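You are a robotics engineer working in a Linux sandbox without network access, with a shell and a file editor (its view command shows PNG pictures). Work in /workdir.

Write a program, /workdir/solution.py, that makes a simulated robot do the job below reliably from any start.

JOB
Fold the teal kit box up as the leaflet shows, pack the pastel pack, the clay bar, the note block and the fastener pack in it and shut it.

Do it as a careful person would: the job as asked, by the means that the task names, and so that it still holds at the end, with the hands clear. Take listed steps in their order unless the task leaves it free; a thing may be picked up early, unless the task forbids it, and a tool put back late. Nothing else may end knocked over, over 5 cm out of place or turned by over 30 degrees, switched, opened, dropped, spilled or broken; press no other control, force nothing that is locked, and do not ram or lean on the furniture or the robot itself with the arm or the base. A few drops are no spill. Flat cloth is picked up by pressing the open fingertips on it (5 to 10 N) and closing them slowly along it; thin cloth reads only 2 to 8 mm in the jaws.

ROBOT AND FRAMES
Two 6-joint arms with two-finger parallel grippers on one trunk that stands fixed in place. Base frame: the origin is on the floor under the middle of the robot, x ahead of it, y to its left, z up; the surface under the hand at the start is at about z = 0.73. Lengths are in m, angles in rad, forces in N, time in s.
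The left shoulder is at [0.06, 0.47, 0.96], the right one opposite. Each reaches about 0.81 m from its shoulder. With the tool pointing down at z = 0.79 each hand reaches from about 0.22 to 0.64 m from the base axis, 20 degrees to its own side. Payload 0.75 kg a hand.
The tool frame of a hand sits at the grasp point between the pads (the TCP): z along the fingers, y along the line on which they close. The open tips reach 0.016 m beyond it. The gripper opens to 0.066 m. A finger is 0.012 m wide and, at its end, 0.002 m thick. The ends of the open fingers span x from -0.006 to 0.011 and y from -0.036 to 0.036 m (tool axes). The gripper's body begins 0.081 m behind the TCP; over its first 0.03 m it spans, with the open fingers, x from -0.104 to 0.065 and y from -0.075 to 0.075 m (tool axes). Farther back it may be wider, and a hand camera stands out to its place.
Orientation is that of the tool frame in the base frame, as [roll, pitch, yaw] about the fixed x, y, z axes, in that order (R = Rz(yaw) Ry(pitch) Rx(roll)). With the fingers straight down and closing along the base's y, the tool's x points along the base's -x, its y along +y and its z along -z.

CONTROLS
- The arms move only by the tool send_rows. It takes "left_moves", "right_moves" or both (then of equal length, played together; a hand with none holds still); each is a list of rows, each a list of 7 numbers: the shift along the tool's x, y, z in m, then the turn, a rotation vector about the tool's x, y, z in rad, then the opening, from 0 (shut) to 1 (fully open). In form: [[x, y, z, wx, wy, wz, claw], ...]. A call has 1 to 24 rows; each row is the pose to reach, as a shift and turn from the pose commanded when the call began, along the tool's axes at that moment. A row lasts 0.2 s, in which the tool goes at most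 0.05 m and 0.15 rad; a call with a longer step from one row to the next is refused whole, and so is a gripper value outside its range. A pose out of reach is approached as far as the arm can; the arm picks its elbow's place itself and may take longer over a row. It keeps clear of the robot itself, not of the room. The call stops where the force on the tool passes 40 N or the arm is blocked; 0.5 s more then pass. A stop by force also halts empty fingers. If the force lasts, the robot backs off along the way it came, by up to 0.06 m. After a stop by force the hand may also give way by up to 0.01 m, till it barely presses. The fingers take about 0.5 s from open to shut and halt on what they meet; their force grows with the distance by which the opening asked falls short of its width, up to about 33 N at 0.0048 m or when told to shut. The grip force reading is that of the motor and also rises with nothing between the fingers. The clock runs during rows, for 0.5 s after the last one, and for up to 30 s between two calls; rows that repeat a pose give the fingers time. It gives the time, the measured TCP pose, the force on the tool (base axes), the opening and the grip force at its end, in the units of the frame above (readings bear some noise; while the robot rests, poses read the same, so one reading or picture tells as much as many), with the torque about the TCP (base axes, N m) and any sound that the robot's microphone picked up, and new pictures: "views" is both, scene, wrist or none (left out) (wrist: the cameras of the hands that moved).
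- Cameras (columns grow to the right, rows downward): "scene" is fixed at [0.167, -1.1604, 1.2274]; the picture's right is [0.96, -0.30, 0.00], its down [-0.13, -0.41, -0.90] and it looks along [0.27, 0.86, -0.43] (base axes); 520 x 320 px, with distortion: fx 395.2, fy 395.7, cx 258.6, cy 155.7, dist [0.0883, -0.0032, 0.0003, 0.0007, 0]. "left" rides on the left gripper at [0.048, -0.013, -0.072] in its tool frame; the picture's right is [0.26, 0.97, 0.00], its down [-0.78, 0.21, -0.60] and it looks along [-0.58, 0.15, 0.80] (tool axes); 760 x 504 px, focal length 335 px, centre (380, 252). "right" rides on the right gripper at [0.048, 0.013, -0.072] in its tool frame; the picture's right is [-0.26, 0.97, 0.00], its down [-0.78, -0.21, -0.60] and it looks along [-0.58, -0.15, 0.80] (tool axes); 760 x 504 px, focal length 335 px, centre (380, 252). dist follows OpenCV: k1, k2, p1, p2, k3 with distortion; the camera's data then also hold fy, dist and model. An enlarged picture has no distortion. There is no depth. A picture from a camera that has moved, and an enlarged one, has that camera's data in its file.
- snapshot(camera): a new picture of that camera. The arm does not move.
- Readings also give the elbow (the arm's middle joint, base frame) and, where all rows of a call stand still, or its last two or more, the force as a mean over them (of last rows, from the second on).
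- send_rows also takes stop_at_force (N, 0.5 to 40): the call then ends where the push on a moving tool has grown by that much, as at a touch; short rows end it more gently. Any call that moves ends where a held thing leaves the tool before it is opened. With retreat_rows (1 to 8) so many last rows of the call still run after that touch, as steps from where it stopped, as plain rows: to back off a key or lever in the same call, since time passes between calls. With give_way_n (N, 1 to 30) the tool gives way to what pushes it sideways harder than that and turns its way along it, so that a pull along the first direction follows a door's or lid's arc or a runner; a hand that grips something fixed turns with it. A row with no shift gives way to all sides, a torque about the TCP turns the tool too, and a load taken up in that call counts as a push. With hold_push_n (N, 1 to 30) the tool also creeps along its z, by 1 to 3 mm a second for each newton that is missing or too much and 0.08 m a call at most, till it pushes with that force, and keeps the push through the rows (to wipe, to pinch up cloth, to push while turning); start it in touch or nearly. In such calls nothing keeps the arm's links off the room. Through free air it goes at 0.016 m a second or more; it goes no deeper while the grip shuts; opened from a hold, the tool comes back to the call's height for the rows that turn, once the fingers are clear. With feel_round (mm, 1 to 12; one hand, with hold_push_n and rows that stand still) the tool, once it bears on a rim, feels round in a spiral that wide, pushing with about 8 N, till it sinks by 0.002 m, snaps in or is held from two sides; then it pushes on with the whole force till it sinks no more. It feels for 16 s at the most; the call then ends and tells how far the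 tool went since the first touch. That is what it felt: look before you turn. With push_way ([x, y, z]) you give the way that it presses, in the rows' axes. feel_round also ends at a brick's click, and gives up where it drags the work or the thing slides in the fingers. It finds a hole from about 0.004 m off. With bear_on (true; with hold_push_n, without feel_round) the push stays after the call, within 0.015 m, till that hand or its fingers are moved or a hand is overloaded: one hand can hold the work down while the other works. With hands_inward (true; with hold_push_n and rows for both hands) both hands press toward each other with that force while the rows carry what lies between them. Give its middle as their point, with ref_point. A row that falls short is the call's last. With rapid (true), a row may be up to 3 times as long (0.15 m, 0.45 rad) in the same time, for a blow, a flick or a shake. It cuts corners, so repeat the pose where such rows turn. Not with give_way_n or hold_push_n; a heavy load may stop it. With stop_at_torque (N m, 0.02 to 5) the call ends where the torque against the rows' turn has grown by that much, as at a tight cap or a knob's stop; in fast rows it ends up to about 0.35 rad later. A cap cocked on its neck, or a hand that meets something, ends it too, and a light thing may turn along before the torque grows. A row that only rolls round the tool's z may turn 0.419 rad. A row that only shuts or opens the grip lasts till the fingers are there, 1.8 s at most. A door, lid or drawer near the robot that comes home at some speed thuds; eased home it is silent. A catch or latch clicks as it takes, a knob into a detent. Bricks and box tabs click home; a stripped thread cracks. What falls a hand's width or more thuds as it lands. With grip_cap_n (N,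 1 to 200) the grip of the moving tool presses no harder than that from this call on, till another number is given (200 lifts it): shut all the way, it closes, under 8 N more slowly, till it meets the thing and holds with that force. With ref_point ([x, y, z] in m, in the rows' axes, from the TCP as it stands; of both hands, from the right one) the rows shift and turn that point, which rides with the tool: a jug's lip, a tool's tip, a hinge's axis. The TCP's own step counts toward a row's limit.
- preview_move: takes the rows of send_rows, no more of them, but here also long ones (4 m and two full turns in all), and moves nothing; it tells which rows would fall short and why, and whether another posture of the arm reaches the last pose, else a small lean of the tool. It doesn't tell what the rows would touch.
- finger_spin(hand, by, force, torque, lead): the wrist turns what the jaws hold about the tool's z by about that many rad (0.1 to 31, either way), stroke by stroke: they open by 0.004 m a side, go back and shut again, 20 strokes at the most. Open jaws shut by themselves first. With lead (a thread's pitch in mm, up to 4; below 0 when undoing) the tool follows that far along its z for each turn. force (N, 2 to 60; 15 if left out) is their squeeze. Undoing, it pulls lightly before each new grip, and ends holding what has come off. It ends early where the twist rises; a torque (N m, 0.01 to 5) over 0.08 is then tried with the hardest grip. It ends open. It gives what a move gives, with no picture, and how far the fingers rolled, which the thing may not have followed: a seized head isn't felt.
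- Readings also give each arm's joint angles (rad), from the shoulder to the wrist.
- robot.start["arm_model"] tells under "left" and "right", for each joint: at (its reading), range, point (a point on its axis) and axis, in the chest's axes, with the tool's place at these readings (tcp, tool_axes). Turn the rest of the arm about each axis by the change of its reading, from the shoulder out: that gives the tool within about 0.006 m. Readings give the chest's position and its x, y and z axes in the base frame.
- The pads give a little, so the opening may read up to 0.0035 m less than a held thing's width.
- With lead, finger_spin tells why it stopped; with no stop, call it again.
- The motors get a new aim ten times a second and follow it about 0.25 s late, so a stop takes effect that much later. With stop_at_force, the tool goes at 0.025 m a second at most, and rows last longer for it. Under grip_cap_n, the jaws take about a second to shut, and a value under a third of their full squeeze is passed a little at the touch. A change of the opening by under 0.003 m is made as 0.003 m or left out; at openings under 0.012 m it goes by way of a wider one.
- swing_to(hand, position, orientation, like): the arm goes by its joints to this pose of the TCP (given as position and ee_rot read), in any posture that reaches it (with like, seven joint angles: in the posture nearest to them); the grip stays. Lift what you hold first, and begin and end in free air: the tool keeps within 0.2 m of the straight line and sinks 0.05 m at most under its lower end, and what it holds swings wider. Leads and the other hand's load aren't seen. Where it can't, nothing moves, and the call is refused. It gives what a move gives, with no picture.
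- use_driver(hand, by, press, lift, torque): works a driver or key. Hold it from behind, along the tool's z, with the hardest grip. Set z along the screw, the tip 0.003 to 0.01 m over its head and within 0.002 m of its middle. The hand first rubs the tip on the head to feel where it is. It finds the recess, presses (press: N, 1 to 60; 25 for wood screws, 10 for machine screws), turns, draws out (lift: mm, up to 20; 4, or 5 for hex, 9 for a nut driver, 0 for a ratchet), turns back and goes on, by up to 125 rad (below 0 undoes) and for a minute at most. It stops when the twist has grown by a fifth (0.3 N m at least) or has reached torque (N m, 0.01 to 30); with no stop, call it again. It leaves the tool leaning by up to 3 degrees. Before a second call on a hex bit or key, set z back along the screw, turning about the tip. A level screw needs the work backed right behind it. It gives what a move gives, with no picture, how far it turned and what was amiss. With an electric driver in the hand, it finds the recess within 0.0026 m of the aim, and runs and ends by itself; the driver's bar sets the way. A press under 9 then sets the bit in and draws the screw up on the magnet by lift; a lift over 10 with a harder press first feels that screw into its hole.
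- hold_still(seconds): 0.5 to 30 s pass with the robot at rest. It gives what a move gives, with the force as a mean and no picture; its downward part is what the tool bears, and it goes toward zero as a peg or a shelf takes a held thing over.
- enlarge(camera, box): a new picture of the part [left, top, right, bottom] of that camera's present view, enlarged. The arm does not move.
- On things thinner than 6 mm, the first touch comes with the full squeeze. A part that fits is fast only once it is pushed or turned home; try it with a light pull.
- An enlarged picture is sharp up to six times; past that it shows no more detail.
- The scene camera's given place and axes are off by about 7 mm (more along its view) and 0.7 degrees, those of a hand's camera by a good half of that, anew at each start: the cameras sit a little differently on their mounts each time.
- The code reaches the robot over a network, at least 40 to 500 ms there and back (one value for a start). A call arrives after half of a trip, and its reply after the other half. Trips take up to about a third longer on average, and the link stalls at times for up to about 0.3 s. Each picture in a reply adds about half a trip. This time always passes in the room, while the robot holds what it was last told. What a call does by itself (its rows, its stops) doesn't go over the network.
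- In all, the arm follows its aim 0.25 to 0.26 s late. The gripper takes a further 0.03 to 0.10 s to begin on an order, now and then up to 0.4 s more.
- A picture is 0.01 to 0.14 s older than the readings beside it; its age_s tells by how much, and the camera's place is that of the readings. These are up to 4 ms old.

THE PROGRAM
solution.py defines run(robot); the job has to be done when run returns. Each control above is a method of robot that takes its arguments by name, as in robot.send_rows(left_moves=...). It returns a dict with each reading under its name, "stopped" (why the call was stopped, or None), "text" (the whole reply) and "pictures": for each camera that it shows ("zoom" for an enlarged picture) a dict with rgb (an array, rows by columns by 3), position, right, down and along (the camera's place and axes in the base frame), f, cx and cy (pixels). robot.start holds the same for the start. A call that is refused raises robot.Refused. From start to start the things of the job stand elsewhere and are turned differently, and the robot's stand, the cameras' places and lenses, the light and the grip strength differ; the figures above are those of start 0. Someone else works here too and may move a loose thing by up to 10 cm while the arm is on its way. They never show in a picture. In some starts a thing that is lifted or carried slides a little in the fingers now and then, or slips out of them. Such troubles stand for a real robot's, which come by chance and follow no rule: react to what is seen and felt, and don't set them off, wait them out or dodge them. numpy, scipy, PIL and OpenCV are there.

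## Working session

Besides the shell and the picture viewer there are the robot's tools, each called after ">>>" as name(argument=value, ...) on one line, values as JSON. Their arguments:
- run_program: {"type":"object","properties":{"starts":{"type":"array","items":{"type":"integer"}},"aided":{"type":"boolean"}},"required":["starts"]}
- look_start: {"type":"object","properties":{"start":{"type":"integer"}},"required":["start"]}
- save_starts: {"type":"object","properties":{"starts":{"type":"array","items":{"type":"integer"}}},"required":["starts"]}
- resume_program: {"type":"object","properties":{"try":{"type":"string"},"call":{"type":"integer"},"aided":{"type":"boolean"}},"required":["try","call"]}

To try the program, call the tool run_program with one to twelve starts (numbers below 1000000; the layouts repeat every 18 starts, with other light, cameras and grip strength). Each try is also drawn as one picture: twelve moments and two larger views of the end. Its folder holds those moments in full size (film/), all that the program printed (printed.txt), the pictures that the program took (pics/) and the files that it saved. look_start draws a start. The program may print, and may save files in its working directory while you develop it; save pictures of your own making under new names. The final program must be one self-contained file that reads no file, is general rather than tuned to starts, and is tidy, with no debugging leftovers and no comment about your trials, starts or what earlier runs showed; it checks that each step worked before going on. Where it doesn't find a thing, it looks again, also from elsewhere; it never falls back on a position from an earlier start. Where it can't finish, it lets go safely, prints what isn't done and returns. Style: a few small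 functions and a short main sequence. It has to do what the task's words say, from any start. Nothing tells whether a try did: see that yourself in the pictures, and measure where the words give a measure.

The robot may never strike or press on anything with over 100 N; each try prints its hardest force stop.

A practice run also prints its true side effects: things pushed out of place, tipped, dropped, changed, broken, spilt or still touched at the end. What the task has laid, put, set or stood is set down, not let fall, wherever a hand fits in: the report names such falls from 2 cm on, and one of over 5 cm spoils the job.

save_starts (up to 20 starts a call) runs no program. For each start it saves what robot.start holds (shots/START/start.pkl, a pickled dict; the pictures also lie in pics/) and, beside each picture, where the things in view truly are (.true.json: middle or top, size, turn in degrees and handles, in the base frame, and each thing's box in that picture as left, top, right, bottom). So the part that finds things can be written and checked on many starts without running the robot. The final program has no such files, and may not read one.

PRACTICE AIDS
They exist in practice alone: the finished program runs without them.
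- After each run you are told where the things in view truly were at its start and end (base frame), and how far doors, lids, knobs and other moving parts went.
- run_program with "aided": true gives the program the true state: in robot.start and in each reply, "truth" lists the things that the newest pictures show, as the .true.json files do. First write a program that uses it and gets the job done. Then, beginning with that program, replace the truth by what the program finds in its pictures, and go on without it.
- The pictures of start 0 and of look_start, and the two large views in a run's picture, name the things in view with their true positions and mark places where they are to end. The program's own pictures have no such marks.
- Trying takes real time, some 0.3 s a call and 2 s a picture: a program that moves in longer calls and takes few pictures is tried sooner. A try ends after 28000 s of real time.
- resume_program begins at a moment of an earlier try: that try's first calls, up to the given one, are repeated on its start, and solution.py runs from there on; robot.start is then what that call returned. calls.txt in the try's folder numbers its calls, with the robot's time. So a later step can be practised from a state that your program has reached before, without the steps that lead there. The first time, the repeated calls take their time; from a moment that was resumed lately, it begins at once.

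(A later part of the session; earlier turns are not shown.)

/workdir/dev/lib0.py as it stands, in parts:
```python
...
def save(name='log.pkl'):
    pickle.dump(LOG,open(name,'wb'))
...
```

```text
truly, parts that move: teal kit box right side turns from 90 (shut) to 0 (open) degrees: 0 at the start, 0 to 154.3 on the way, 91.4 at the end; teal kit box back wall turns from 90 (shut) to 0 (open) degrees: -0 at the start, -2.1 to 90.6 on the way, 87.3 at the end; teal kit box right back ear turns from 90 (shut) to 0 (open) degrees: 0 at the start, -58.4 to 149.6 on the way, 89.4 at the end; teal kit box front wall turns from 90 (shut) to 0 (open) degrees: -0 at the start, -0.1 to 90.7 on the way, 89.3 at the end; teal kit box right front ear turns from 90 (shut) to 0 (open) degrees: -0 at the start, -58.5 to 148 on the way, 89.6 at the end; teal kit box wall top turns from 90 (shut) to 0 (open) degrees: -0 at the start, -0 to 98.6 on the way, 90.3 at the end; teal kit box left side turns from 90 (shut) to 0 (open) degrees: 0 at the start, 0 to 148.8 on the way, 90.1 at the end; teal kit box inner wall turns from 90 (shut) to 0 (open) degrees: 0 at the start, 0 to 109.2 on the way, 88.7 at the end

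start 4014: the program ran to its end; ended at 1622 s after 922 calls; force stops 0; side effects: none; picture: runs/085_start4014/film.png
truly, at the start (base frame, m): teal kit box middle [0.286, -0.163, 0.731], turned -79.0 degrees; pastel pack middle [0.393, 0.124, 0.747], turned -90.0 degrees; teal kit box inside top [0.288, -0.163, 0.733], turned -79.0 degrees; clay bar middle [0.303, 0.124, 0.748], turned -90.0 degrees; note block middle [0.394, 0.021, 0.747], turned -90.0 degrees; fastener pack middle [0.304, 0.021, 0.748], turned -90.0 degrees; teal kit box right back ear middle [0.392, -0.248, 0.731], turned to 0.0 degrees (shut 90.0, open 0.0); teal kit box right side middle [0.306, -0.265, 0.731], turned to 0.0 degrees (shut 90.0, open 0.0); teal kit box back wall middle [0.373, -0.147, 0.731], turned to -0.0 degrees (shut 90.0, open 0.0); teal kit box right lid wing middle [0.475, -0.222, 0.731], turned to 0.0 degrees (shut 90.0, open 0.0); teal kit box lid middle [0.455, -0.131, 0.731], turned to -0.0 degrees (shut 90.0, open 0.0); teal kit box right front ear middle [0.217, -0.282, 0.731], turned to -0.0 degrees (shut 90.0, open 0.0); teal kit box front wall middle [0.2, -0.18, 0.731], turned to -0.0 degrees (shut 90.0, open 0.0); teal kit box left back ear middle [0.353, -0.046, 0.731], turned to 0.0 degrees (shut 90.0, open 0.0); teal kit box left side middle [0.267, -0.062, 0.731], turned to 0.0 degrees (shut 90.0, open 0.0); teal kit box left lid wing middle [0.44, -0.039, 0.731], turned to 0.0 degrees (shut 90.0, open 0.0)
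truly, at the end (base frame, m): teal kit box middle [0.333, -0.109, 0.731], turned -90.0 degrees; pastel pack middle [0.365, -0.081, 0.741], turned -90.0 degrees; teal kit box inside top [0.335, -0.109, 0.733], turned -90.0 degrees; clay bar middle [0.314, -0.079, 0.742], turned -92.0 degrees; note block middle [0.36, -0.152, 0.741], turned -94.0 degrees; fastener pack middle [0.314, -0.15, 0.742], turned -89.0 degrees; teal kit box right side middle [0.333, -0.19, 0.753], turned to 91.1 degrees (shut 90.0, open 0.0); teal kit box right lid wing middle [0.338, -0.185, 0.756], turned to 91.3 degrees (shut 90.0, open 0.0); teal kit box right back ear middle [0.396, -0.166, 0.752], turned to 89.4 degrees (shut 90.0, open 0.0); teal kit box wall top middle [0.27, -0.108, 0.775], turned to 89.6 degrees (shut 90.0, open 0.0); teal kit box lid middle [0.34, -0.109, 0.772], turned to 94.9 degrees (shut 90.0, open 0.0); school goods board middle [0.349, 0.08, 0.734], turned -89.0 degrees; teal kit box inner wall middle [0.274, -0.108, 0.753], turned to 89.5 degrees (shut 90.0, open 0.0); teal kit box lid flap middle [0.278, -0.108, 0.753], turned to 84.6 degrees (shut 90.0, open 0.0); teal kit box front wall middle [0.267, -0.108, 0.753], turned to 89.3 degrees (shut 90.0, open 0.0); kit box leaflet middle [0.545, -0.585, 0.863], turned -86.0 degrees
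truly, parts that move: teal kit box right back ear turns from 90 (shut) to 0 (open) degrees: 0 at the start, -35.6 to 149.2 on the way, 89.4 at the end; teal kit box right side turns from 90 (shut) to 0 (open) degrees: 0 at the start, 0 to 148.2 on the way, 91.1 at the end; teal kit box back wall turns from 90 (shut) to 0 (open) degrees: -0 at the start, -2.1 to 90.6 on the way, 87.2 at the end; teal kit box right lid wing turns from 90 (shut) to 0 (open) degrees: 0 at the start, -1.4 to 153.9 on the way, 91.3 at the end; teal kit box lid turns from 90 (shut) to 0 (open) degrees: -0 at the start, -0.5 to 94.9 on the way, 94.9 at the end; teal kit box right front ear turns from 90 (shut) to 0 (open) degrees: -0 at the start, -35.6 to 149.4 on the way, 89.5 at the end; teal kit box front wall turns from 90 (shut) to 0 (open) degrees: -0 at the start, -0.1 to 90.7 on the way, 89.3 at the end; teal kit box left back ear turns from 90 (shut) to 0 (open) degrees: 0 at the start, -36.1 to 159.6 on the way, 89.4 at the end

start 4015: the program ran to its end; ended at 1730 s after 1034 calls; force stops 0; side effects: none; picture: runs/085_start4015/film.png
truly, at the start (base frame, m): teal kit box middle [0.364, -0.257, 0.731], turned -78.0 degrees; pastel pack middle [0.427, 0.095, 0.747], turned -85.0 degrees; teal kit box inside top [0.366, -0.256, 0.733], turned -78.0 degrees; clay bar middle [0.338, 0.087, 0.748], turned -85.0 degrees; note block middle [0.437, -0.007, 0.747], turned -85.0 degrees; fastener pack middle [0.347, -0.016, 0.748], turned -85.0 degrees; school goods board middle [0.387, 0.046, 0.734], turned -85.0 degrees; teal kit box right side middle [0.386, -0.358, 0.731], turned to 0.0 degrees (shut 90.0, open 0.0); teal kit box right back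 ear middle [0.471, -0.339, 0.731], turned to 0.0 degrees (shut 90.0, open 0.0); teal kit box left back ear middle [0.429, -0.138, 0.731], turned to 0.0 degrees (shut 90.0, open 0.0); teal kit box right front ear middle [0.297, -0.376, 0.731], turned to -0.0 degrees (shut 90.0, open 0.0); teal kit box left side middle [0.343, -0.156, 0.731], turned to 0.0 degrees (shut 90.0, open 0.0); teal kit box back wall middle [0.451, -0.239, 0.731], turned to -0.0 degrees (shut 90.0, open 0.0); teal kit box front wall middle [0.278, -0.275, 0.731], turned to -0.0 degrees (shut 90.0, open 0.0); teal kit box right lid wing middle [0.554, -0.312, 0.731], turned to 0.0 degrees (shut 90.0, open 0.0); teal kit box wall top middle [0.254, -0.28, 0.731], turned to -0.0 degrees (shut 90.0, open 0.0)
truly, at the end (base frame, m): teal kit box middle [0.323, -0.143, 0.731], turned -91.0 degrees; pastel pack middle [0.357, -0.118, 0.741], turned -91.0 degrees; teal kit box inside top [0.324, -0.143, 0.733], turned -91.0 degrees; clay bar middle [0.302, -0.113, 0.742], turned -92.0 degrees; note block middle [0.348, -0.187, 0.741], turned -91.0 degrees; fastener pack middle [0.301, -0.184, 0.742], turned -91.0 degrees; teal kit box right lid wing middle [0.325, -0.219, 0.756], turned to 90.9 degrees (shut 90.0, open 0.0); teal kit box right side middle [0.321, -0.224, 0.753], turned to 89.5 degrees (shut 90.0, open 0.0); teal kit box right back ear middle [0.385, -0.201, 0.753], turned to 89.4 degrees (shut 90.0, open 0.0); teal kit box wall top middle [0.259, -0.141, 0.775], turned to 87.6 degrees (shut 90.0, open 0.0); teal kit box lid middle [0.329, -0.143, 0.772], turned to 94.3 degrees (shut 90.0, open 0.0); teal kit box inner wall middle [0.263, -0.141, 0.754], turned to 91.5 degrees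 (shut 90.0, open 0.0); teal kit box lid flap middle [0.267, -0.141, 0.753], turned to 85.4 degrees (shut 90.0, open 0.0); teal kit box front wall middle [0.256, -0.141, 0.753], turned to 89.3 degrees (shut 90.0, open 0.0); teal kit box back wall middle [0.39, -0.144, 0.753], turned to 87.9 degrees (shut 90.0, open 0.0); school goods board middle [0.387, 0.048, 0.734], turned -85.0 degrees
truly, parts that move: teal kit box right side turns from 90 (shut) to 0 (open) degrees: 0 at the start, 0 to 151.3 on the way, 89.5 at the end; teal kit box right back ear turns from 90 (shut) to 0 (open) degrees: 0 at the start, -47.8 to 149 on the way, 89.4 at the end; teal kit box left back ear turns from 90 (shut) to 0 (open) degrees: 0 at the start, -37.2 to 158.9 on the way, 90.6 at the end; teal kit box right front ear turns from 90 (shut) to 0 (open) degrees: -0 at the start, -47.9 to 148.4 on the way, 89.5 at the end; teal kit box left side turns from 90 (shut) to 0 (open) degrees: 0 at the start, 0 to 148.6 on the way, 89.5 at the end; teal kit box back wall turns from 90 (shut) to 0 (open) degrees: -0 at the start, -1.7 to 90.6 on the way, 87.9 at the end; teal kit box front wall turns from 90 (shut) to 0 (open) degrees: -0 at the start, -0.1 to 90.7 on the way, 89.3 at the end; teal kit box right lid wing turns from 90 (shut) to 0 (open) degrees: 0 at the start, -1.1 to 152.2 on the way, 90.9 at the end

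start 4016: the program ran to its end; ended at 1689 s after 940 calls; force stops 0; side effects: none; picture: runs/085_start4016/film.png
truly, at the start (base frame, m): teal kit box middle [0.412, -0.139, 0.731], turned -105.0 degrees; pastel pack middle [0.473, 0.178, 0.747], turned -97.0 degrees; teal kit box inside top [0.414, -0.139, 0.733], turned -105.0 degrees; clay bar middle [0.384, 0.188, 0.748], turned -97.0 degrees; note block middle [0.461, 0.075, 0.747], turned -97.0 degrees; fastener pack middle [0.371, 0.086, 0.748], turned -97.0 degrees; teal kit box right side middle [0.385, -0.238, 0.731], turned to 0.0 degrees (shut 90.0, open 0.0); teal kit box front wall middle [0.327, -0.116, 0.731], turned to -0.0 degrees (shut 90.0, open 0.0); teal kit box right front ear middle [0.298, -0.215, 0.731], turned to -0.0 degrees (shut 90.0, open 0.0); teal kit box wall top middle [0.303, -0.109, 0.731], turned to -0.0 degrees (shut 90.0, open 0.0); teal kit box inner wall middle [0.279, -0.103, 0.731], turned to 0.0 degrees (shut 90.0, open 0.0); teal kit box back wall middle [0.497, -0.161, 0.731], turned to -0.0 degrees (shut 90.0, open 0.0); teal kit box right back ear middle [0.47, -0.261, 0.731], turned to 0.0 degrees (shut 90.0, open 0.0); teal kit box left side middle [0.438, -0.039, 0.731], turned to 0.0 degrees (shut 90.0, open 0.0); teal kit box left front ear middle [0.351, -0.016, 0.731], turned to -0.0 degrees (shut 90.0, open 0.0); teal kit box left back ear middle [0.523, -0.062, 0.731], turned to 0.0 degrees (shut 90.0, open 0.0)
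truly, at the end (base frame, m): teal kit box middle [0.323, -0.11, 0.731], turned -94.0 degrees; pastel pack middle [0.355, -0.081, 0.741], turned -92.0 degrees; teal kit box inside top [0.325, -0.11, 0.733], turned -94.0 degrees; clay bar middle [0.305, -0.08, 0.742], turned -95.0 degrees; note block middle [0.351, -0.159, 0.741], turned -93.0 degrees; fastener pack middle [0.297, -0.152, 0.742], turned -95.0 degrees; teal kit box right lid wing middle [0.323, -0.187, 0.757], turned to 91.5 degrees (shut 90.0, open 0.0); teal kit box right side middle [0.318, -0.191, 0.753], turned to 91.5 degrees (shut 90.0, open 0.0); school goods board middle [0.423, 0.138, 0.734], turned -97.0 degrees; teal kit box right back ear middle [0.383, -0.171, 0.752], turned to 89.4 degrees (shut 90.0, open 0.0); teal kit box lid middle [0.33, -0.111, 0.773], turned to 94.1 degrees (shut 90.0, open 0.0); teal kit box wall top middle [0.26, -0.106, 0.775], turned to 90.6 degrees (shut 90.0, open 0.0); teal kit box lid flap middle [0.268, -0.107, 0.755], turned to 85.4 degrees (shut 90.0, open 0.0); teal kit box inner wall middle [0.264, -0.106, 0.753], turned to 88.4 degrees (shut 90.0, open 0.0); teal kit box front wall middle [0.256, -0.106, 0.753], turned to 89.3 degrees (shut 90.0, open 0.0); teal kit box back wall middle [0.391, -0.115, 0.753], turned to 87.2 degrees (shut 90.0, open 0.0)
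truly, parts that move: teal kit box right side turns from 90 (shut) to 0 (open) degrees: 0 at the start, 0 to 149.8 on the way, 91.5 at the end; teal kit box front wall turns from 90 (shut) to 0 (open) degrees: -0 at the start, -0.1 to 90.7 on the way, 89.3 at the end; teal kit box right front ear turns from 90 (shut) to 0 (open) degrees: -0 at the start, -41.9 to 147.8 on the way, 89.6 at the end; teal kit box wall top turns from 90 (shut) to 0 (open) degrees: -0 at the start, -0 to 93.7 on the way, 90.6 at the end; teal kit box inner wall turns from 90 (shut) to 0 (open) degrees: 0 at the start, 0 to 111.3 on the way, 88.4 at the end; teal kit box back wall turns from 90 (shut) to 0 (open) degrees: -0 at the start, -2.4 to 90.6 on the way, 87.2 at the end; teal kit box right back ear turns from 90 (shut) to 0 (open) degrees: 0 at the start, -41.8 to 149.6 on the way, 89.4 at the end; teal kit box left side turns from 90 (shut) to 0 (open) degrees: 0 at the start, 0 to 149.7 on the way, 89.6 at the end

start 4017: the program ran to its end; ended at 1681 s after 961 calls; force stops 0; side effects: none; picture: runs/085_start4017/film.png
truly, at the start (base frame, m): teal kit box middle [0.324, -0.123, 0.731], turned -85.0 degrees; pastel pack middle [0.394, 0.191, 0.747], turned -97.0 degrees; teal kit box inside top [0.326, -0.123, 0.733], turned -85.0 degrees; clay bar middle [0.305, 0.203, 0.748], turned -97.0 degrees; note block middle [0.381, 0.089, 0.747], turned -97.0 degrees; fastener pack middle [0.292, 0.101, 0.748], turned -97.0 degrees; teal kit box back wall middle [0.412, -0.115, 0.731], turned to -0.0 degrees (shut 90.0, open 0.0); teal kit box right back ear middle [0.421, -0.217, 0.731], turned to 0.0 degrees (shut 90.0, open 0.0); teal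 kit box right side middle [0.334, -0.226, 0.731], turned to 0.0 degrees (shut 90.0, open 0.0); teal kit box lid middle [0.495, -0.107, 0.731], turned to -0.0 degrees (shut 90.0, open 0.0); teal kit box right lid wing middle [0.506, -0.199, 0.731], turned to 0.0 degrees (shut 90.0, open 0.0); teal kit box left back ear middle [0.402, -0.013, 0.731], turned to 0.0 degrees (shut 90.0, open 0.0); teal kit box front wall middle [0.236, -0.132, 0.731], turned to -0.0 degrees (shut 90.0, open 0.0); teal kit box left side middle [0.314, -0.021, 0.731], turned to 0.0 degrees (shut 90.0, open 0.0); teal kit box right front ear middle [0.244, -0.235, 0.731], turned to -0.0 degrees (shut 90.0, open 0.0); school goods board middle [0.344, 0.152, 0.734], turned -97.0 degrees
truly, at the end (base frame, m): teal kit box middle [0.331, -0.105, 0.731], turned -94.0 degrees; pastel pack middle [0.365, -0.078, 0.741], turned -96.0 degrees; teal kit box inside top [0.333, -0.105, 0.733], turned -94.0 degrees; clay bar middle [0.314, -0.069, 0.742], turned -95.0 degrees; note block middle [0.359, -0.151, 0.741], turned -94.0 degrees; fastener pack middle [0.311, -0.147, 0.742], turned -95.0 degrees; school goods board middle [0.344, 0.152, 0.734], turned -97.0 degrees; kit box leaflet middle [0.506, -0.511, 0.863], turned -100.0 degrees; teal kit box right side middle [0.325, -0.186, 0.753], turned to 91.6 degrees (shut 90.0, open 0.0); teal kit box right lid wing middle [0.331, -0.182, 0.756], turned to 92.0 degrees (shut 90.0, open 0.0); teal kit box right back ear middle [0.39, -0.166, 0.752], turned to 89.4 degrees (shut 90.0, open 0.0); teal kit box wall top middle [0.268, -0.1, 0.775], turned to 90.6 degrees (shut 90.0, open 0.0); teal kit box lid middle [0.338, -0.106, 0.772], turned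 to 95.1 degrees (shut 90.0, open 0.0); teal kit box inner wall middle [0.272, -0.101, 0.753], turned to 88.5 degrees (shut 90.0, open 0.0); teal kit box lid flap middle [0.276, -0.101, 0.752], turned to 84.4 degrees (shut 90.0, open 0.0); teal kit box front wall middle [0.265, -0.1, 0.753], turned to 89.3 degrees (shut 90.0, open 0.0)
truly, parts that move: teal kit box back wall turns from 90 (shut) to 0 (open) degrees: -0 at the start, -2.6 to 90.6 on the way, 87.2 at the end; teal kit box right back ear turns from 90 (shut) to 0 (open) degrees: 0 at the start, -55 to 148.7 on the way, 89.4 at the end; teal kit box right side turns from 90 (shut) to 0 (open) degrees: 0 at the start, 0 to 153.4 on the way, 91.6 at the end; teal kit box lid turns from 90 (shut) to 0 (open) degrees: -0 at the start, -0.3 to 95.1 on the way, 95.1 at the end; teal kit box right lid wing turns from 90 (shut) to 0 (open) degrees: 0 at the start, -0.9 to 154.1 on the way, 92 at the end; teal kit box left back ear turns from 90 (shut) to 0 (open) degrees: 0 at the start, -45.5 to 162.3 on the way, 89.5 at the end; teal kit box front wall turns from 90 (shut) to 0 (open) degrees: -0 at the start, -0.5 to 90.7 on the way, 89.3 at the end; teal kit box left side turns from 90 (shut) to 0 (open) degrees: 0 at the start, 0 to 150.8 on the way, 90.2 at the end

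start 4018: the program ran to its end; ended at 2023 s after 958 calls; force stops 0; side effects: none; picture: runs/085_start4018/film.png
truly, at the start (base frame, m): teal kit box middle [0.377, -0.14, 0.731], turned -104.0 degrees; pastel pack middle [0.462, 0.193, 0.747], turned -80.0 degrees; teal kit box inside top [0.378, -0.141, 0.733], turned -104.0 degrees; clay bar middle [0.373, 0.178, 0.748], turned -80.0 degrees; note block middle [0.479, 0.092, 0.747], turned -80.0 degrees; fastener pack middle [0.39, 0.077, 0.748], turned -80.0 degrees; teal kit box front wall middle [0.291, -0.119, 0.731], turned to -0.0 degrees (shut 90.0, open 0.0); teal kit box wall top middle [0.267, -0.113, 0.731], turned to -0.0 degrees (shut 90.0, open 0.0); teal kit box inner wall middle [0.243, -0.107, 0.731], turned to -0.0 degrees (shut 90.0, open 0.0); teal kit box left front ear middle [0.314, -0.019, 0.731], turned to -0.0 degrees (shut 90.0, open 0.0); teal kit box left side middle [0.401, -0.04, 0.731], turned to 0.0 degrees (shut 90.0, open 0.0); teal kit box right front ear middle [0.264, -0.219, 0.731], turned to -0.0 degrees (shut 90.0, open 0.0); teal kit box right side middle [0.352, -0.24, 0.731], turned to 0.0 degrees (shut 90.0, open 0.0); teal kit box back wall middle [0.462, -0.161, 0.731], turned to -0.0 degrees (shut 90.0, open 0.0); school goods board middle [0.425, 0.142, 0.734], turned -80.0 degrees; teal kit box left back ear middle [0.486, -0.061, 0.731], turned to 0.0 degrees (shut 90.0, open 0.0)
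truly, at the end (base frame, m): teal kit box middle [0.325, -0.107, 0.731], turned -91.0 degrees; pastel pack middle [0.354, -0.079, 0.741], turned -90.0 degrees; teal kit box inside top [0.327, -0.107, 0.733], turned -91.0 degrees; clay bar middle [0.304, -0.075, 0.742], turned -91.0 degrees; note block middle [0.356, -0.154, 0.741], turned -91.0 degrees; fastener pack middle [0.302, -0.149, 0.742], turned -92.0 degrees; teal kit box right lid wing middle [0.328, -0.184, 0.757], turned to 91.3 degrees (shut 90.0, open 0.0); teal kit box right side middle [0.323, -0.188, 0.753], turned to 91.5 degrees (shut 90.0, open 0.0); school goods board middle [0.425, 0.142, 0.734], turned -80.0 degrees; teal kit box right back ear middle [0.387, -0.165, 0.752], turned to 89.4 degrees (shut 90.0, open 0.0); teal kit box wall top middle [0.262, -0.106, 0.774], turned to 91.5 degrees (shut 90.0, open 0.0); teal kit box lid middle [0.332, -0.107, 0.773], turned to 94.5 degrees (shut 90.0, open 0.0); teal kit box lid flap middle [0.27, -0.106, 0.754], turned to 85.0 degrees (shut 90.0, open 0.0); teal kit box inner wall middle [0.266, -0.106, 0.753], turned to 87.6 degrees (shut 90.0, open 0.0); teal kit box front wall middle [0.259, -0.106, 0.753], turned to 89.3 degrees (shut 90.0, open 0.0); teal kit box back wall middle [0.393, -0.109, 0.753], turned to 87.2 degrees (shut 90.0, open 0.0)
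truly, parts that move: teal kit box front wall turns from 90 (shut) to 0 (open) degrees: -0 at the start, -0.1 to 90.7 on the way, 89.3 at the end; teal kit box wall top turns from 90 (shut) to 0 (open) degrees: -0 at the start, -0 to 98.7 on the way, 91.5 at the end; teal kit box inner wall turns from 90 (shut) to 0 (open) degrees: -0 at the start, -0 to 108.9 on the way, 87.6 at the end; teal kit box left front ear turns from 90 (shut) to 0 (open) degrees: -0 at the start, -27.9 to 148.6 on the way, 89.5 at the end; teal kit box left side turns from 90 (shut) to 0 (open) degrees: 0 at the start, 0 to 146 on the way, 91.3 at the end; teal kit box right front ear turns from 90 (shut) to 0 (open) degrees: -0 at the start, -56.3 to 147.8 on the way, 89.6 at the end; teal kit box right side turns from 90 (shut) to 0 (open) degrees: 0 at the start, 0 to 153.7 on the way, 91.5 at the end; teal kit box back wall turns from 90 (shut) to 0 (open) degrees: -0 at the start, -2.9 to 90.6 on the way, 87.2 at the end

start 4019: the program ran to its end; ended at 1893 s after 959 calls; force stops 0; side effects: none; picture: runs/085_start4019/film.png
truly, at the start (base frame, m): teal kit box middle [0.37, -0.206, 0.731], turned -65.0 degrees; pastel pack middle [0.467, 0.152, 0.747], turned -90.0 degrees; teal kit box inside top [0.372, -0.205, 0.733], turned -65.0 degrees; clay bar middle [0.377, 0.152, 0.748], turned -90.0 degrees; note block middle [0.468, 0.049, 0.747], turned -90.0 degrees; fastener pack middle [0.378, 0.049, 0.748], turned -90.0 degrees; school goods board middle [0.423, 0.107, 0.734], turned -90.0 degrees; teal kit box left side middle [0.326, -0.113, 0.731], turned to 0.0 degrees (shut 90.0, open 0.0); teal kit box left front ear middle [0.245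, -0.152, 0.731], turned to -0.0 degrees (shut 90.0, open 0.0); teal kit box front wall middle [0.29, -0.244, 0.731], turned to -0.0 degrees (shut 90.0, open 0.0); teal kit box wall top middle [0.268, -0.254, 0.731], turned to -0.0 degrees (shut 90.0, open 0.0); teal kit box inner wall middle [0.246, -0.265, 0.731], turned to -0.0 degrees (shut 90.0, open 0.0); teal kit box left back ear middle [0.406, -0.076, 0.731], turned to 0.0 degrees (shut 90.0, open 0.0); teal kit box back wall middle [0.45, -0.168, 0.731], turned to -0.0 degrees (shut 90.0, open 0.0); teal kit box right side middle [0.414, -0.299, 0.731], turned to 0.0 degrees (shut 90.0, open 0.0); teal kit box right front ear middle [0.333, -0.338, 0.731], turned to -0.0 degrees (shut 90.0, open 0.0)
truly, at the end (base frame, m): teal kit box middle [0.33, -0.106, 0.731], turned -91.0 degrees; pastel pack middle [0.368, -0.077, 0.741], turned -90.0 degrees; teal kit box inside top [0.332, -0.106, 0.733], turned -91.0 degrees; clay bar middle [0.31, -0.072, 0.742], turned -90.0 degrees; note block middle [0.36, -0.148, 0.741], turned -89.0 degrees; fastener pack middle [0.309, -0.15, 0.742], turned -90.0 degrees; teal kit box right lid wing middle [0.333, -0.182, 0.758], turned to 92.4 degrees (shut 90.0, open 0.0); teal kit box right side middle [0.328, -0.186, 0.753], turned to 91.4 degrees (shut 90.0, open 0.0); school goods board middle [0.423, 0.109, 0.734], turned -89.0 degrees; teal kit box right back ear middle [0.392, -0.164, 0.752], turned to 89.4 degrees (shut 90.0, open 0.0); teal kit box wall top middle [0.266, -0.104, 0.775], turned to 86.9 degrees (shut 90.0, open 0.0); teal kit box lid middle [0.337, -0.106, 0.774], turned to 93.7 degrees (shut 90.0, open 0.0); teal kit box lid flap middle [0.275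, -0.104, 0.756], turned to 85.8 degrees (shut 90.0, open 0.0); teal kit box inner wall middle [0.27, -0.104, 0.754], turned to 92.1 degrees (shut 90.0, open 0.0); teal kit box front wall middle [0.263, -0.104, 0.753], turned to 89.3 degrees (shut 90.0, open 0.0); teal kit box back wall middle [0.398, -0.107, 0.753], turned to 87.1 degrees (shut 90.0, open 0.0)
truly, parts that move: teal kit box left side turns from 90 (shut) to 0 (open) degrees: 0 at the start, 0 to 154.1 on the way, 90.8 at the end; teal kit box left front ear turns from 90 (shut) to 0 (open) degrees: -0 at the start, -57.6 to 148.6 on the way, 89.5 at the end; teal kit box front wall turns from 90 (shut) to 0 (open) degrees: -0 at the start, -0.1 to 90.6 on the way, 89.3 at the end; teal kit box wall top turns from 90 (shut) to 0 (open) degrees: -0 at the start, -0 to 98 on the way, 86.9 at the end; teal kit box inner wall turns from 90 (shut) to 0 (open) degrees: -0 at the start, -0 to 111 on the way, 92.1 at the end; teal kit box left back ear turns from 90 (shut) to 0 (open) degrees: 0 at the start, -57.5 to 153.3 on the way, 89.4 at the end; teal kit box back wall turns from 90 (shut) to 0 (open) degrees: -0 at the start, -5.5 to 90.6 on the way, 87.1 at the end; teal kit box right side turns from 90 (shut) to 0 (open) degrees: 0 at the start, 0 to 148.1 on the way, 91.4 at the end
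```

```bash
cd /workdir && cmp solution.py old/solution_085.py && echo same && ls runs | tail -15 && wc solution.py && for d in runs/085_*; do ls $d/film | tail -1; done
```

```text
same
083_start3016
083_start3017
084_start3009
085_start4008
085_start4009
085_start4010
085_start4011
085_start4012
085_start4013
085_start4014
085_start4015
085_start4016
085_start4017
085_start4018
085_start4019
 1589  9936 74649 solution.py
11_1602s.png
11_1588s.png
11_1945s.png
11_1865s.png
11_1751s.png
11_1856s.png
11_1622s.png
11_1730s.png
11_1689s.png
11_1681s.png
11_2023s.png
11_1893s.png
```

```bash
cd /workdir && cat dev/seq.py | head -60; python3 dev/seq.py runs/085_* 2>&1 | tail -60
```

```text
"""usage: seq.py rundir first_call last_call [out] -> montage of the pictures taken between these calls; with no range, lists odd realignments"""
import sys, glob
from PIL import Image, ImageDraw
def load(d):
    calls=[l.split() for l in open(d+'/calls.txt') if l.strip() and l.split()[0].isdigit()]
    names=[x[3] for x in calls]
    pics=[f for f in sorted(glob.glob(d+'/pics/*.png'), key=lambda f:int(f.split('/')[-1].split('_')[0])) if not f.split('/')[-1].startswith('000')]
    snaps=[i for i,n in enumerate(names) if n=='snapshot']
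    return calls,names,pics,snaps
def odd(d):
    calls,names,pics,snaps=load(d)
    pairs=[i for i in range(len(names)-1) if names[i]=='swing_to' and names[i+1]=='swing_to' and (i==0 or names[i-1]!='swing_to')]
    cam={i:p.split('_')[-1][:-4] for i,p in zip(snaps,pics)}
    out=[]
    for i in pairs[1:]:
        nxt=[j for j in snaps if j>i][:3]
        end=nxt[0] if nxt else len(names)
        if [k for k in pairs if i<k<end] or not nxt or cam.get(nxt[0])!='right' or end-i>8: out.append((i+1,calls[i][1]))
    return out
if __name__=='__main__':
    if len(sys.argv)>2 and sys.argv[2].isdigit():
        d,a,b=sys.argv[1],int(sys.argv[2]),int(sys.argv[3])
        calls,names,pics,snaps=load(d)
        sel=[j for j,i in enumerate(snaps) if a<=i+1<=b][:20]
        M=Image.new('RGB',(4*380,((len(sel)+3)//4)*252))
        for i,j in enumerate(sel):
            im=Image.open(pics[j]).convert('RGB').resize((380,252)); ImageDraw.Draw(im).text((5,5),f"call {snaps[j]+1} {pics[j].split('/')[-1]}",fill=(255,0,0)); M.paste(im,((i%4)*380,(i//4)*252))
        M.save(sys.argv[4] if len(sys.argv)>4 else 'm.png')
    else:
        for d in sys.argv[1:]:
            o=odd(d)
            if o: print(d,o)
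runs/085_start4010 [(726, '1516.2')]
runs/085_start4014 [(307, '522.6')]
runs/085_start4015 [(495, '798.6'), (498, '802.3')]
runs/085_start4017 [(836, '1469.1')]
```

```bash
cd /workdir && python3 - <<'E'
import glob
from PIL import Image, ImageDraw
ds=sorted(glob.glob('runs/085_*'))
ims=[]
for d in ds:
    f=sorted(glob.glob(d+'/film/*'))[-1]
    im=Image.open(f).convert('RGB'); print(d,im.size)
    ims.append((d,im))
W,H=480,320
M=Image.new('RGB',(4*W,3*H))
for i,(d,im) in enumerate(ims):
    im=im.resize((W,H)); ImageDraw.Draw(im).text((5,5),d,fill=(255,0,0)); M.paste(im,((i%4)*W,(i//4)*H))
M.save('end085.png')
E
ls runs/085_start4010; sed -n 715,740p runs/085_start4010/calls.txt | cut -c1-160
```

```text
runs/085_start4008 (640, 400)
runs/085_start4009 (640, 400)
runs/085_start4010 (640, 400)
runs/085_start4011 (640, 400)
runs/085_start4012 (640, 400)
runs/085_start4013 (640, 400)
runs/085_start4014 (640, 400)
runs/085_start4015 (640, 400)
runs/085_start4016 (640, 400)
runs/085_start4017 (640, 400)
runs/085_start4018 (640, 400)
runs/085_start4019 (640, 400)
calls.txt
film
film.png
pics
printed.txt
solution.py
715 1497.2 s snapshot
716 1499.1 s send_rows
717 1500.7 s send_rows
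718 1502.0 s send_rows
719 1502.4 s snapshot
720 1504.6 s send_rows
721 1505.0 s snapshot
722 1506.8 s send_rows
723 1508.0 s send_rows
724 1512.1 s send_rows
725 1515.1 s send_rows
726 1516.2 s swing_to
727 1517.3 s swing_to
728 1518.9 s send_rows
729 1522.3 s send_rows
730 1523.4 s swing_to
731 1524.5 s swing_to
732 1530.2 s send_rows
733 1532.4 s send_rows
734 1535.1 s send_rows
735 1536.3 s send_rows
736 1536.7 s snapshot
737 1540.3 s send_rows
738 1541.7 s send_rows
739 1542.1 s snapshot
740 1543.2 s snapshot
```

View /workdir/end085.png

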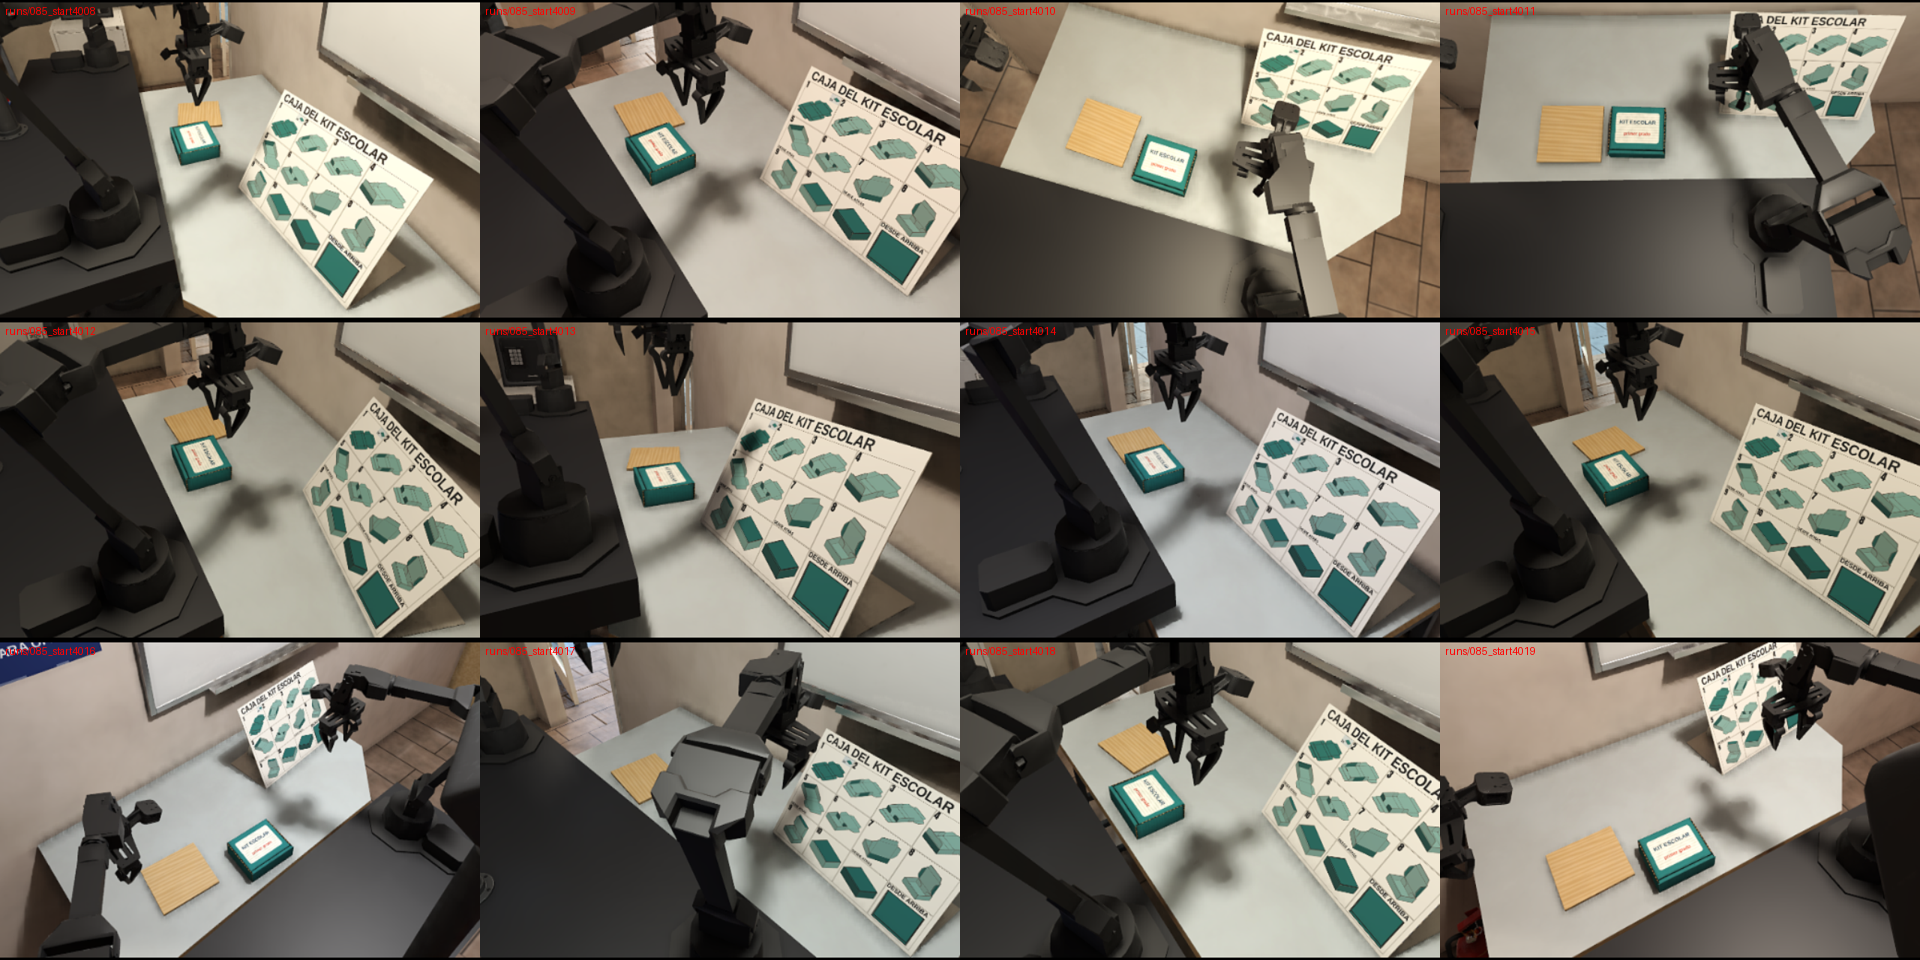

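```bash
cd /workdir && python3 dev/seq.py runs/085_start4010 690 760 m1.png; python3 dev/seq.py runs/085_start4014 280 340 m2.png; python3 dev/seq.py runs/085_start4015 460 530 m3.png; python3 dev/seq.py runs/085_start4017 805 870 m4.png; n=$(tail -1 runs/085_start4017/calls.txt | cut -d' ' -f1); echo $n; python3 dev/seq.py runs/085_start4017 $((n-30)) $n m5.png; sed -n 295,315p runs/085_start4014/calls.txt; sed -n 485,505p runs/085_start4015/calls.txt; sed -n 826,845p runs/085_start4017/calls.txt
```

```text
961
295 505.6 s send_rows
296 505.7 s snapshot
297 506.9 s send_rows
298 508.2 s send_rows
299 511.2 s send_rows
300 512.4 s send_rows
301 513.4 s send_rows
302 514.4 s send_rows
303 515.4 s send_rows
304 517.0 s send_rows
305 518.4 s send_rows
306 521.8 s send_rows
307 522.6 s swing_to
308 523.4 s swing_to
309 524.8 s send_rows
310 528.0 s send_rows
311 529.2 s send_rows
312 532.2 s send_rows
313 533.0 s swing_to
314 533.8 s swing_to
315 538.0 s send_rows
485 785.5 s send_rows
486 786.9 s send_rows
487 787.9 s send_rows
488 788.8 s send_rows
489 790.2 s send_rows
490 792.0 s send_rows
491 793.5 s send_rows
492 794.7 s send_rows
493 796.2 s send_rows
494 797.8 s send_rows
495 798.6 s swing_to
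496 799.9 s swing_to
497 801.5 s send_rows
498 802.3 s swing_to
499 803.1 s swing_to
500 804.1 s send_rows
501 805.2 s send_rows
502 806.8 s send_rows
503 808.2 s send_rows
504 809.2 s send_rows
505 811.0 s send_rows
826 1454.2 s snapshot
827 1456.0 s send_rows
828 1457.2 s send_rows
829 1457.3 s snapshot
830 1459.1 s send_rows
831 1459.2 s snapshot
832 1460.5 s send_rows
833 1461.5 s send_rows
834 1465.1 s send_rows
835 1468.3 s send_rows
836 1469.1 s swing_to
837 1469.9 s swing_to
838 1471.3 s send_rows
839 1474.5 s send_rows
840 1475.3 s swing_to
841 1476.0 s swing_to
842 1481.5 s send_rows
843 1483.2 s send_rows
844 1485.7 s send_rows
845 1486.6 s send_rows
```

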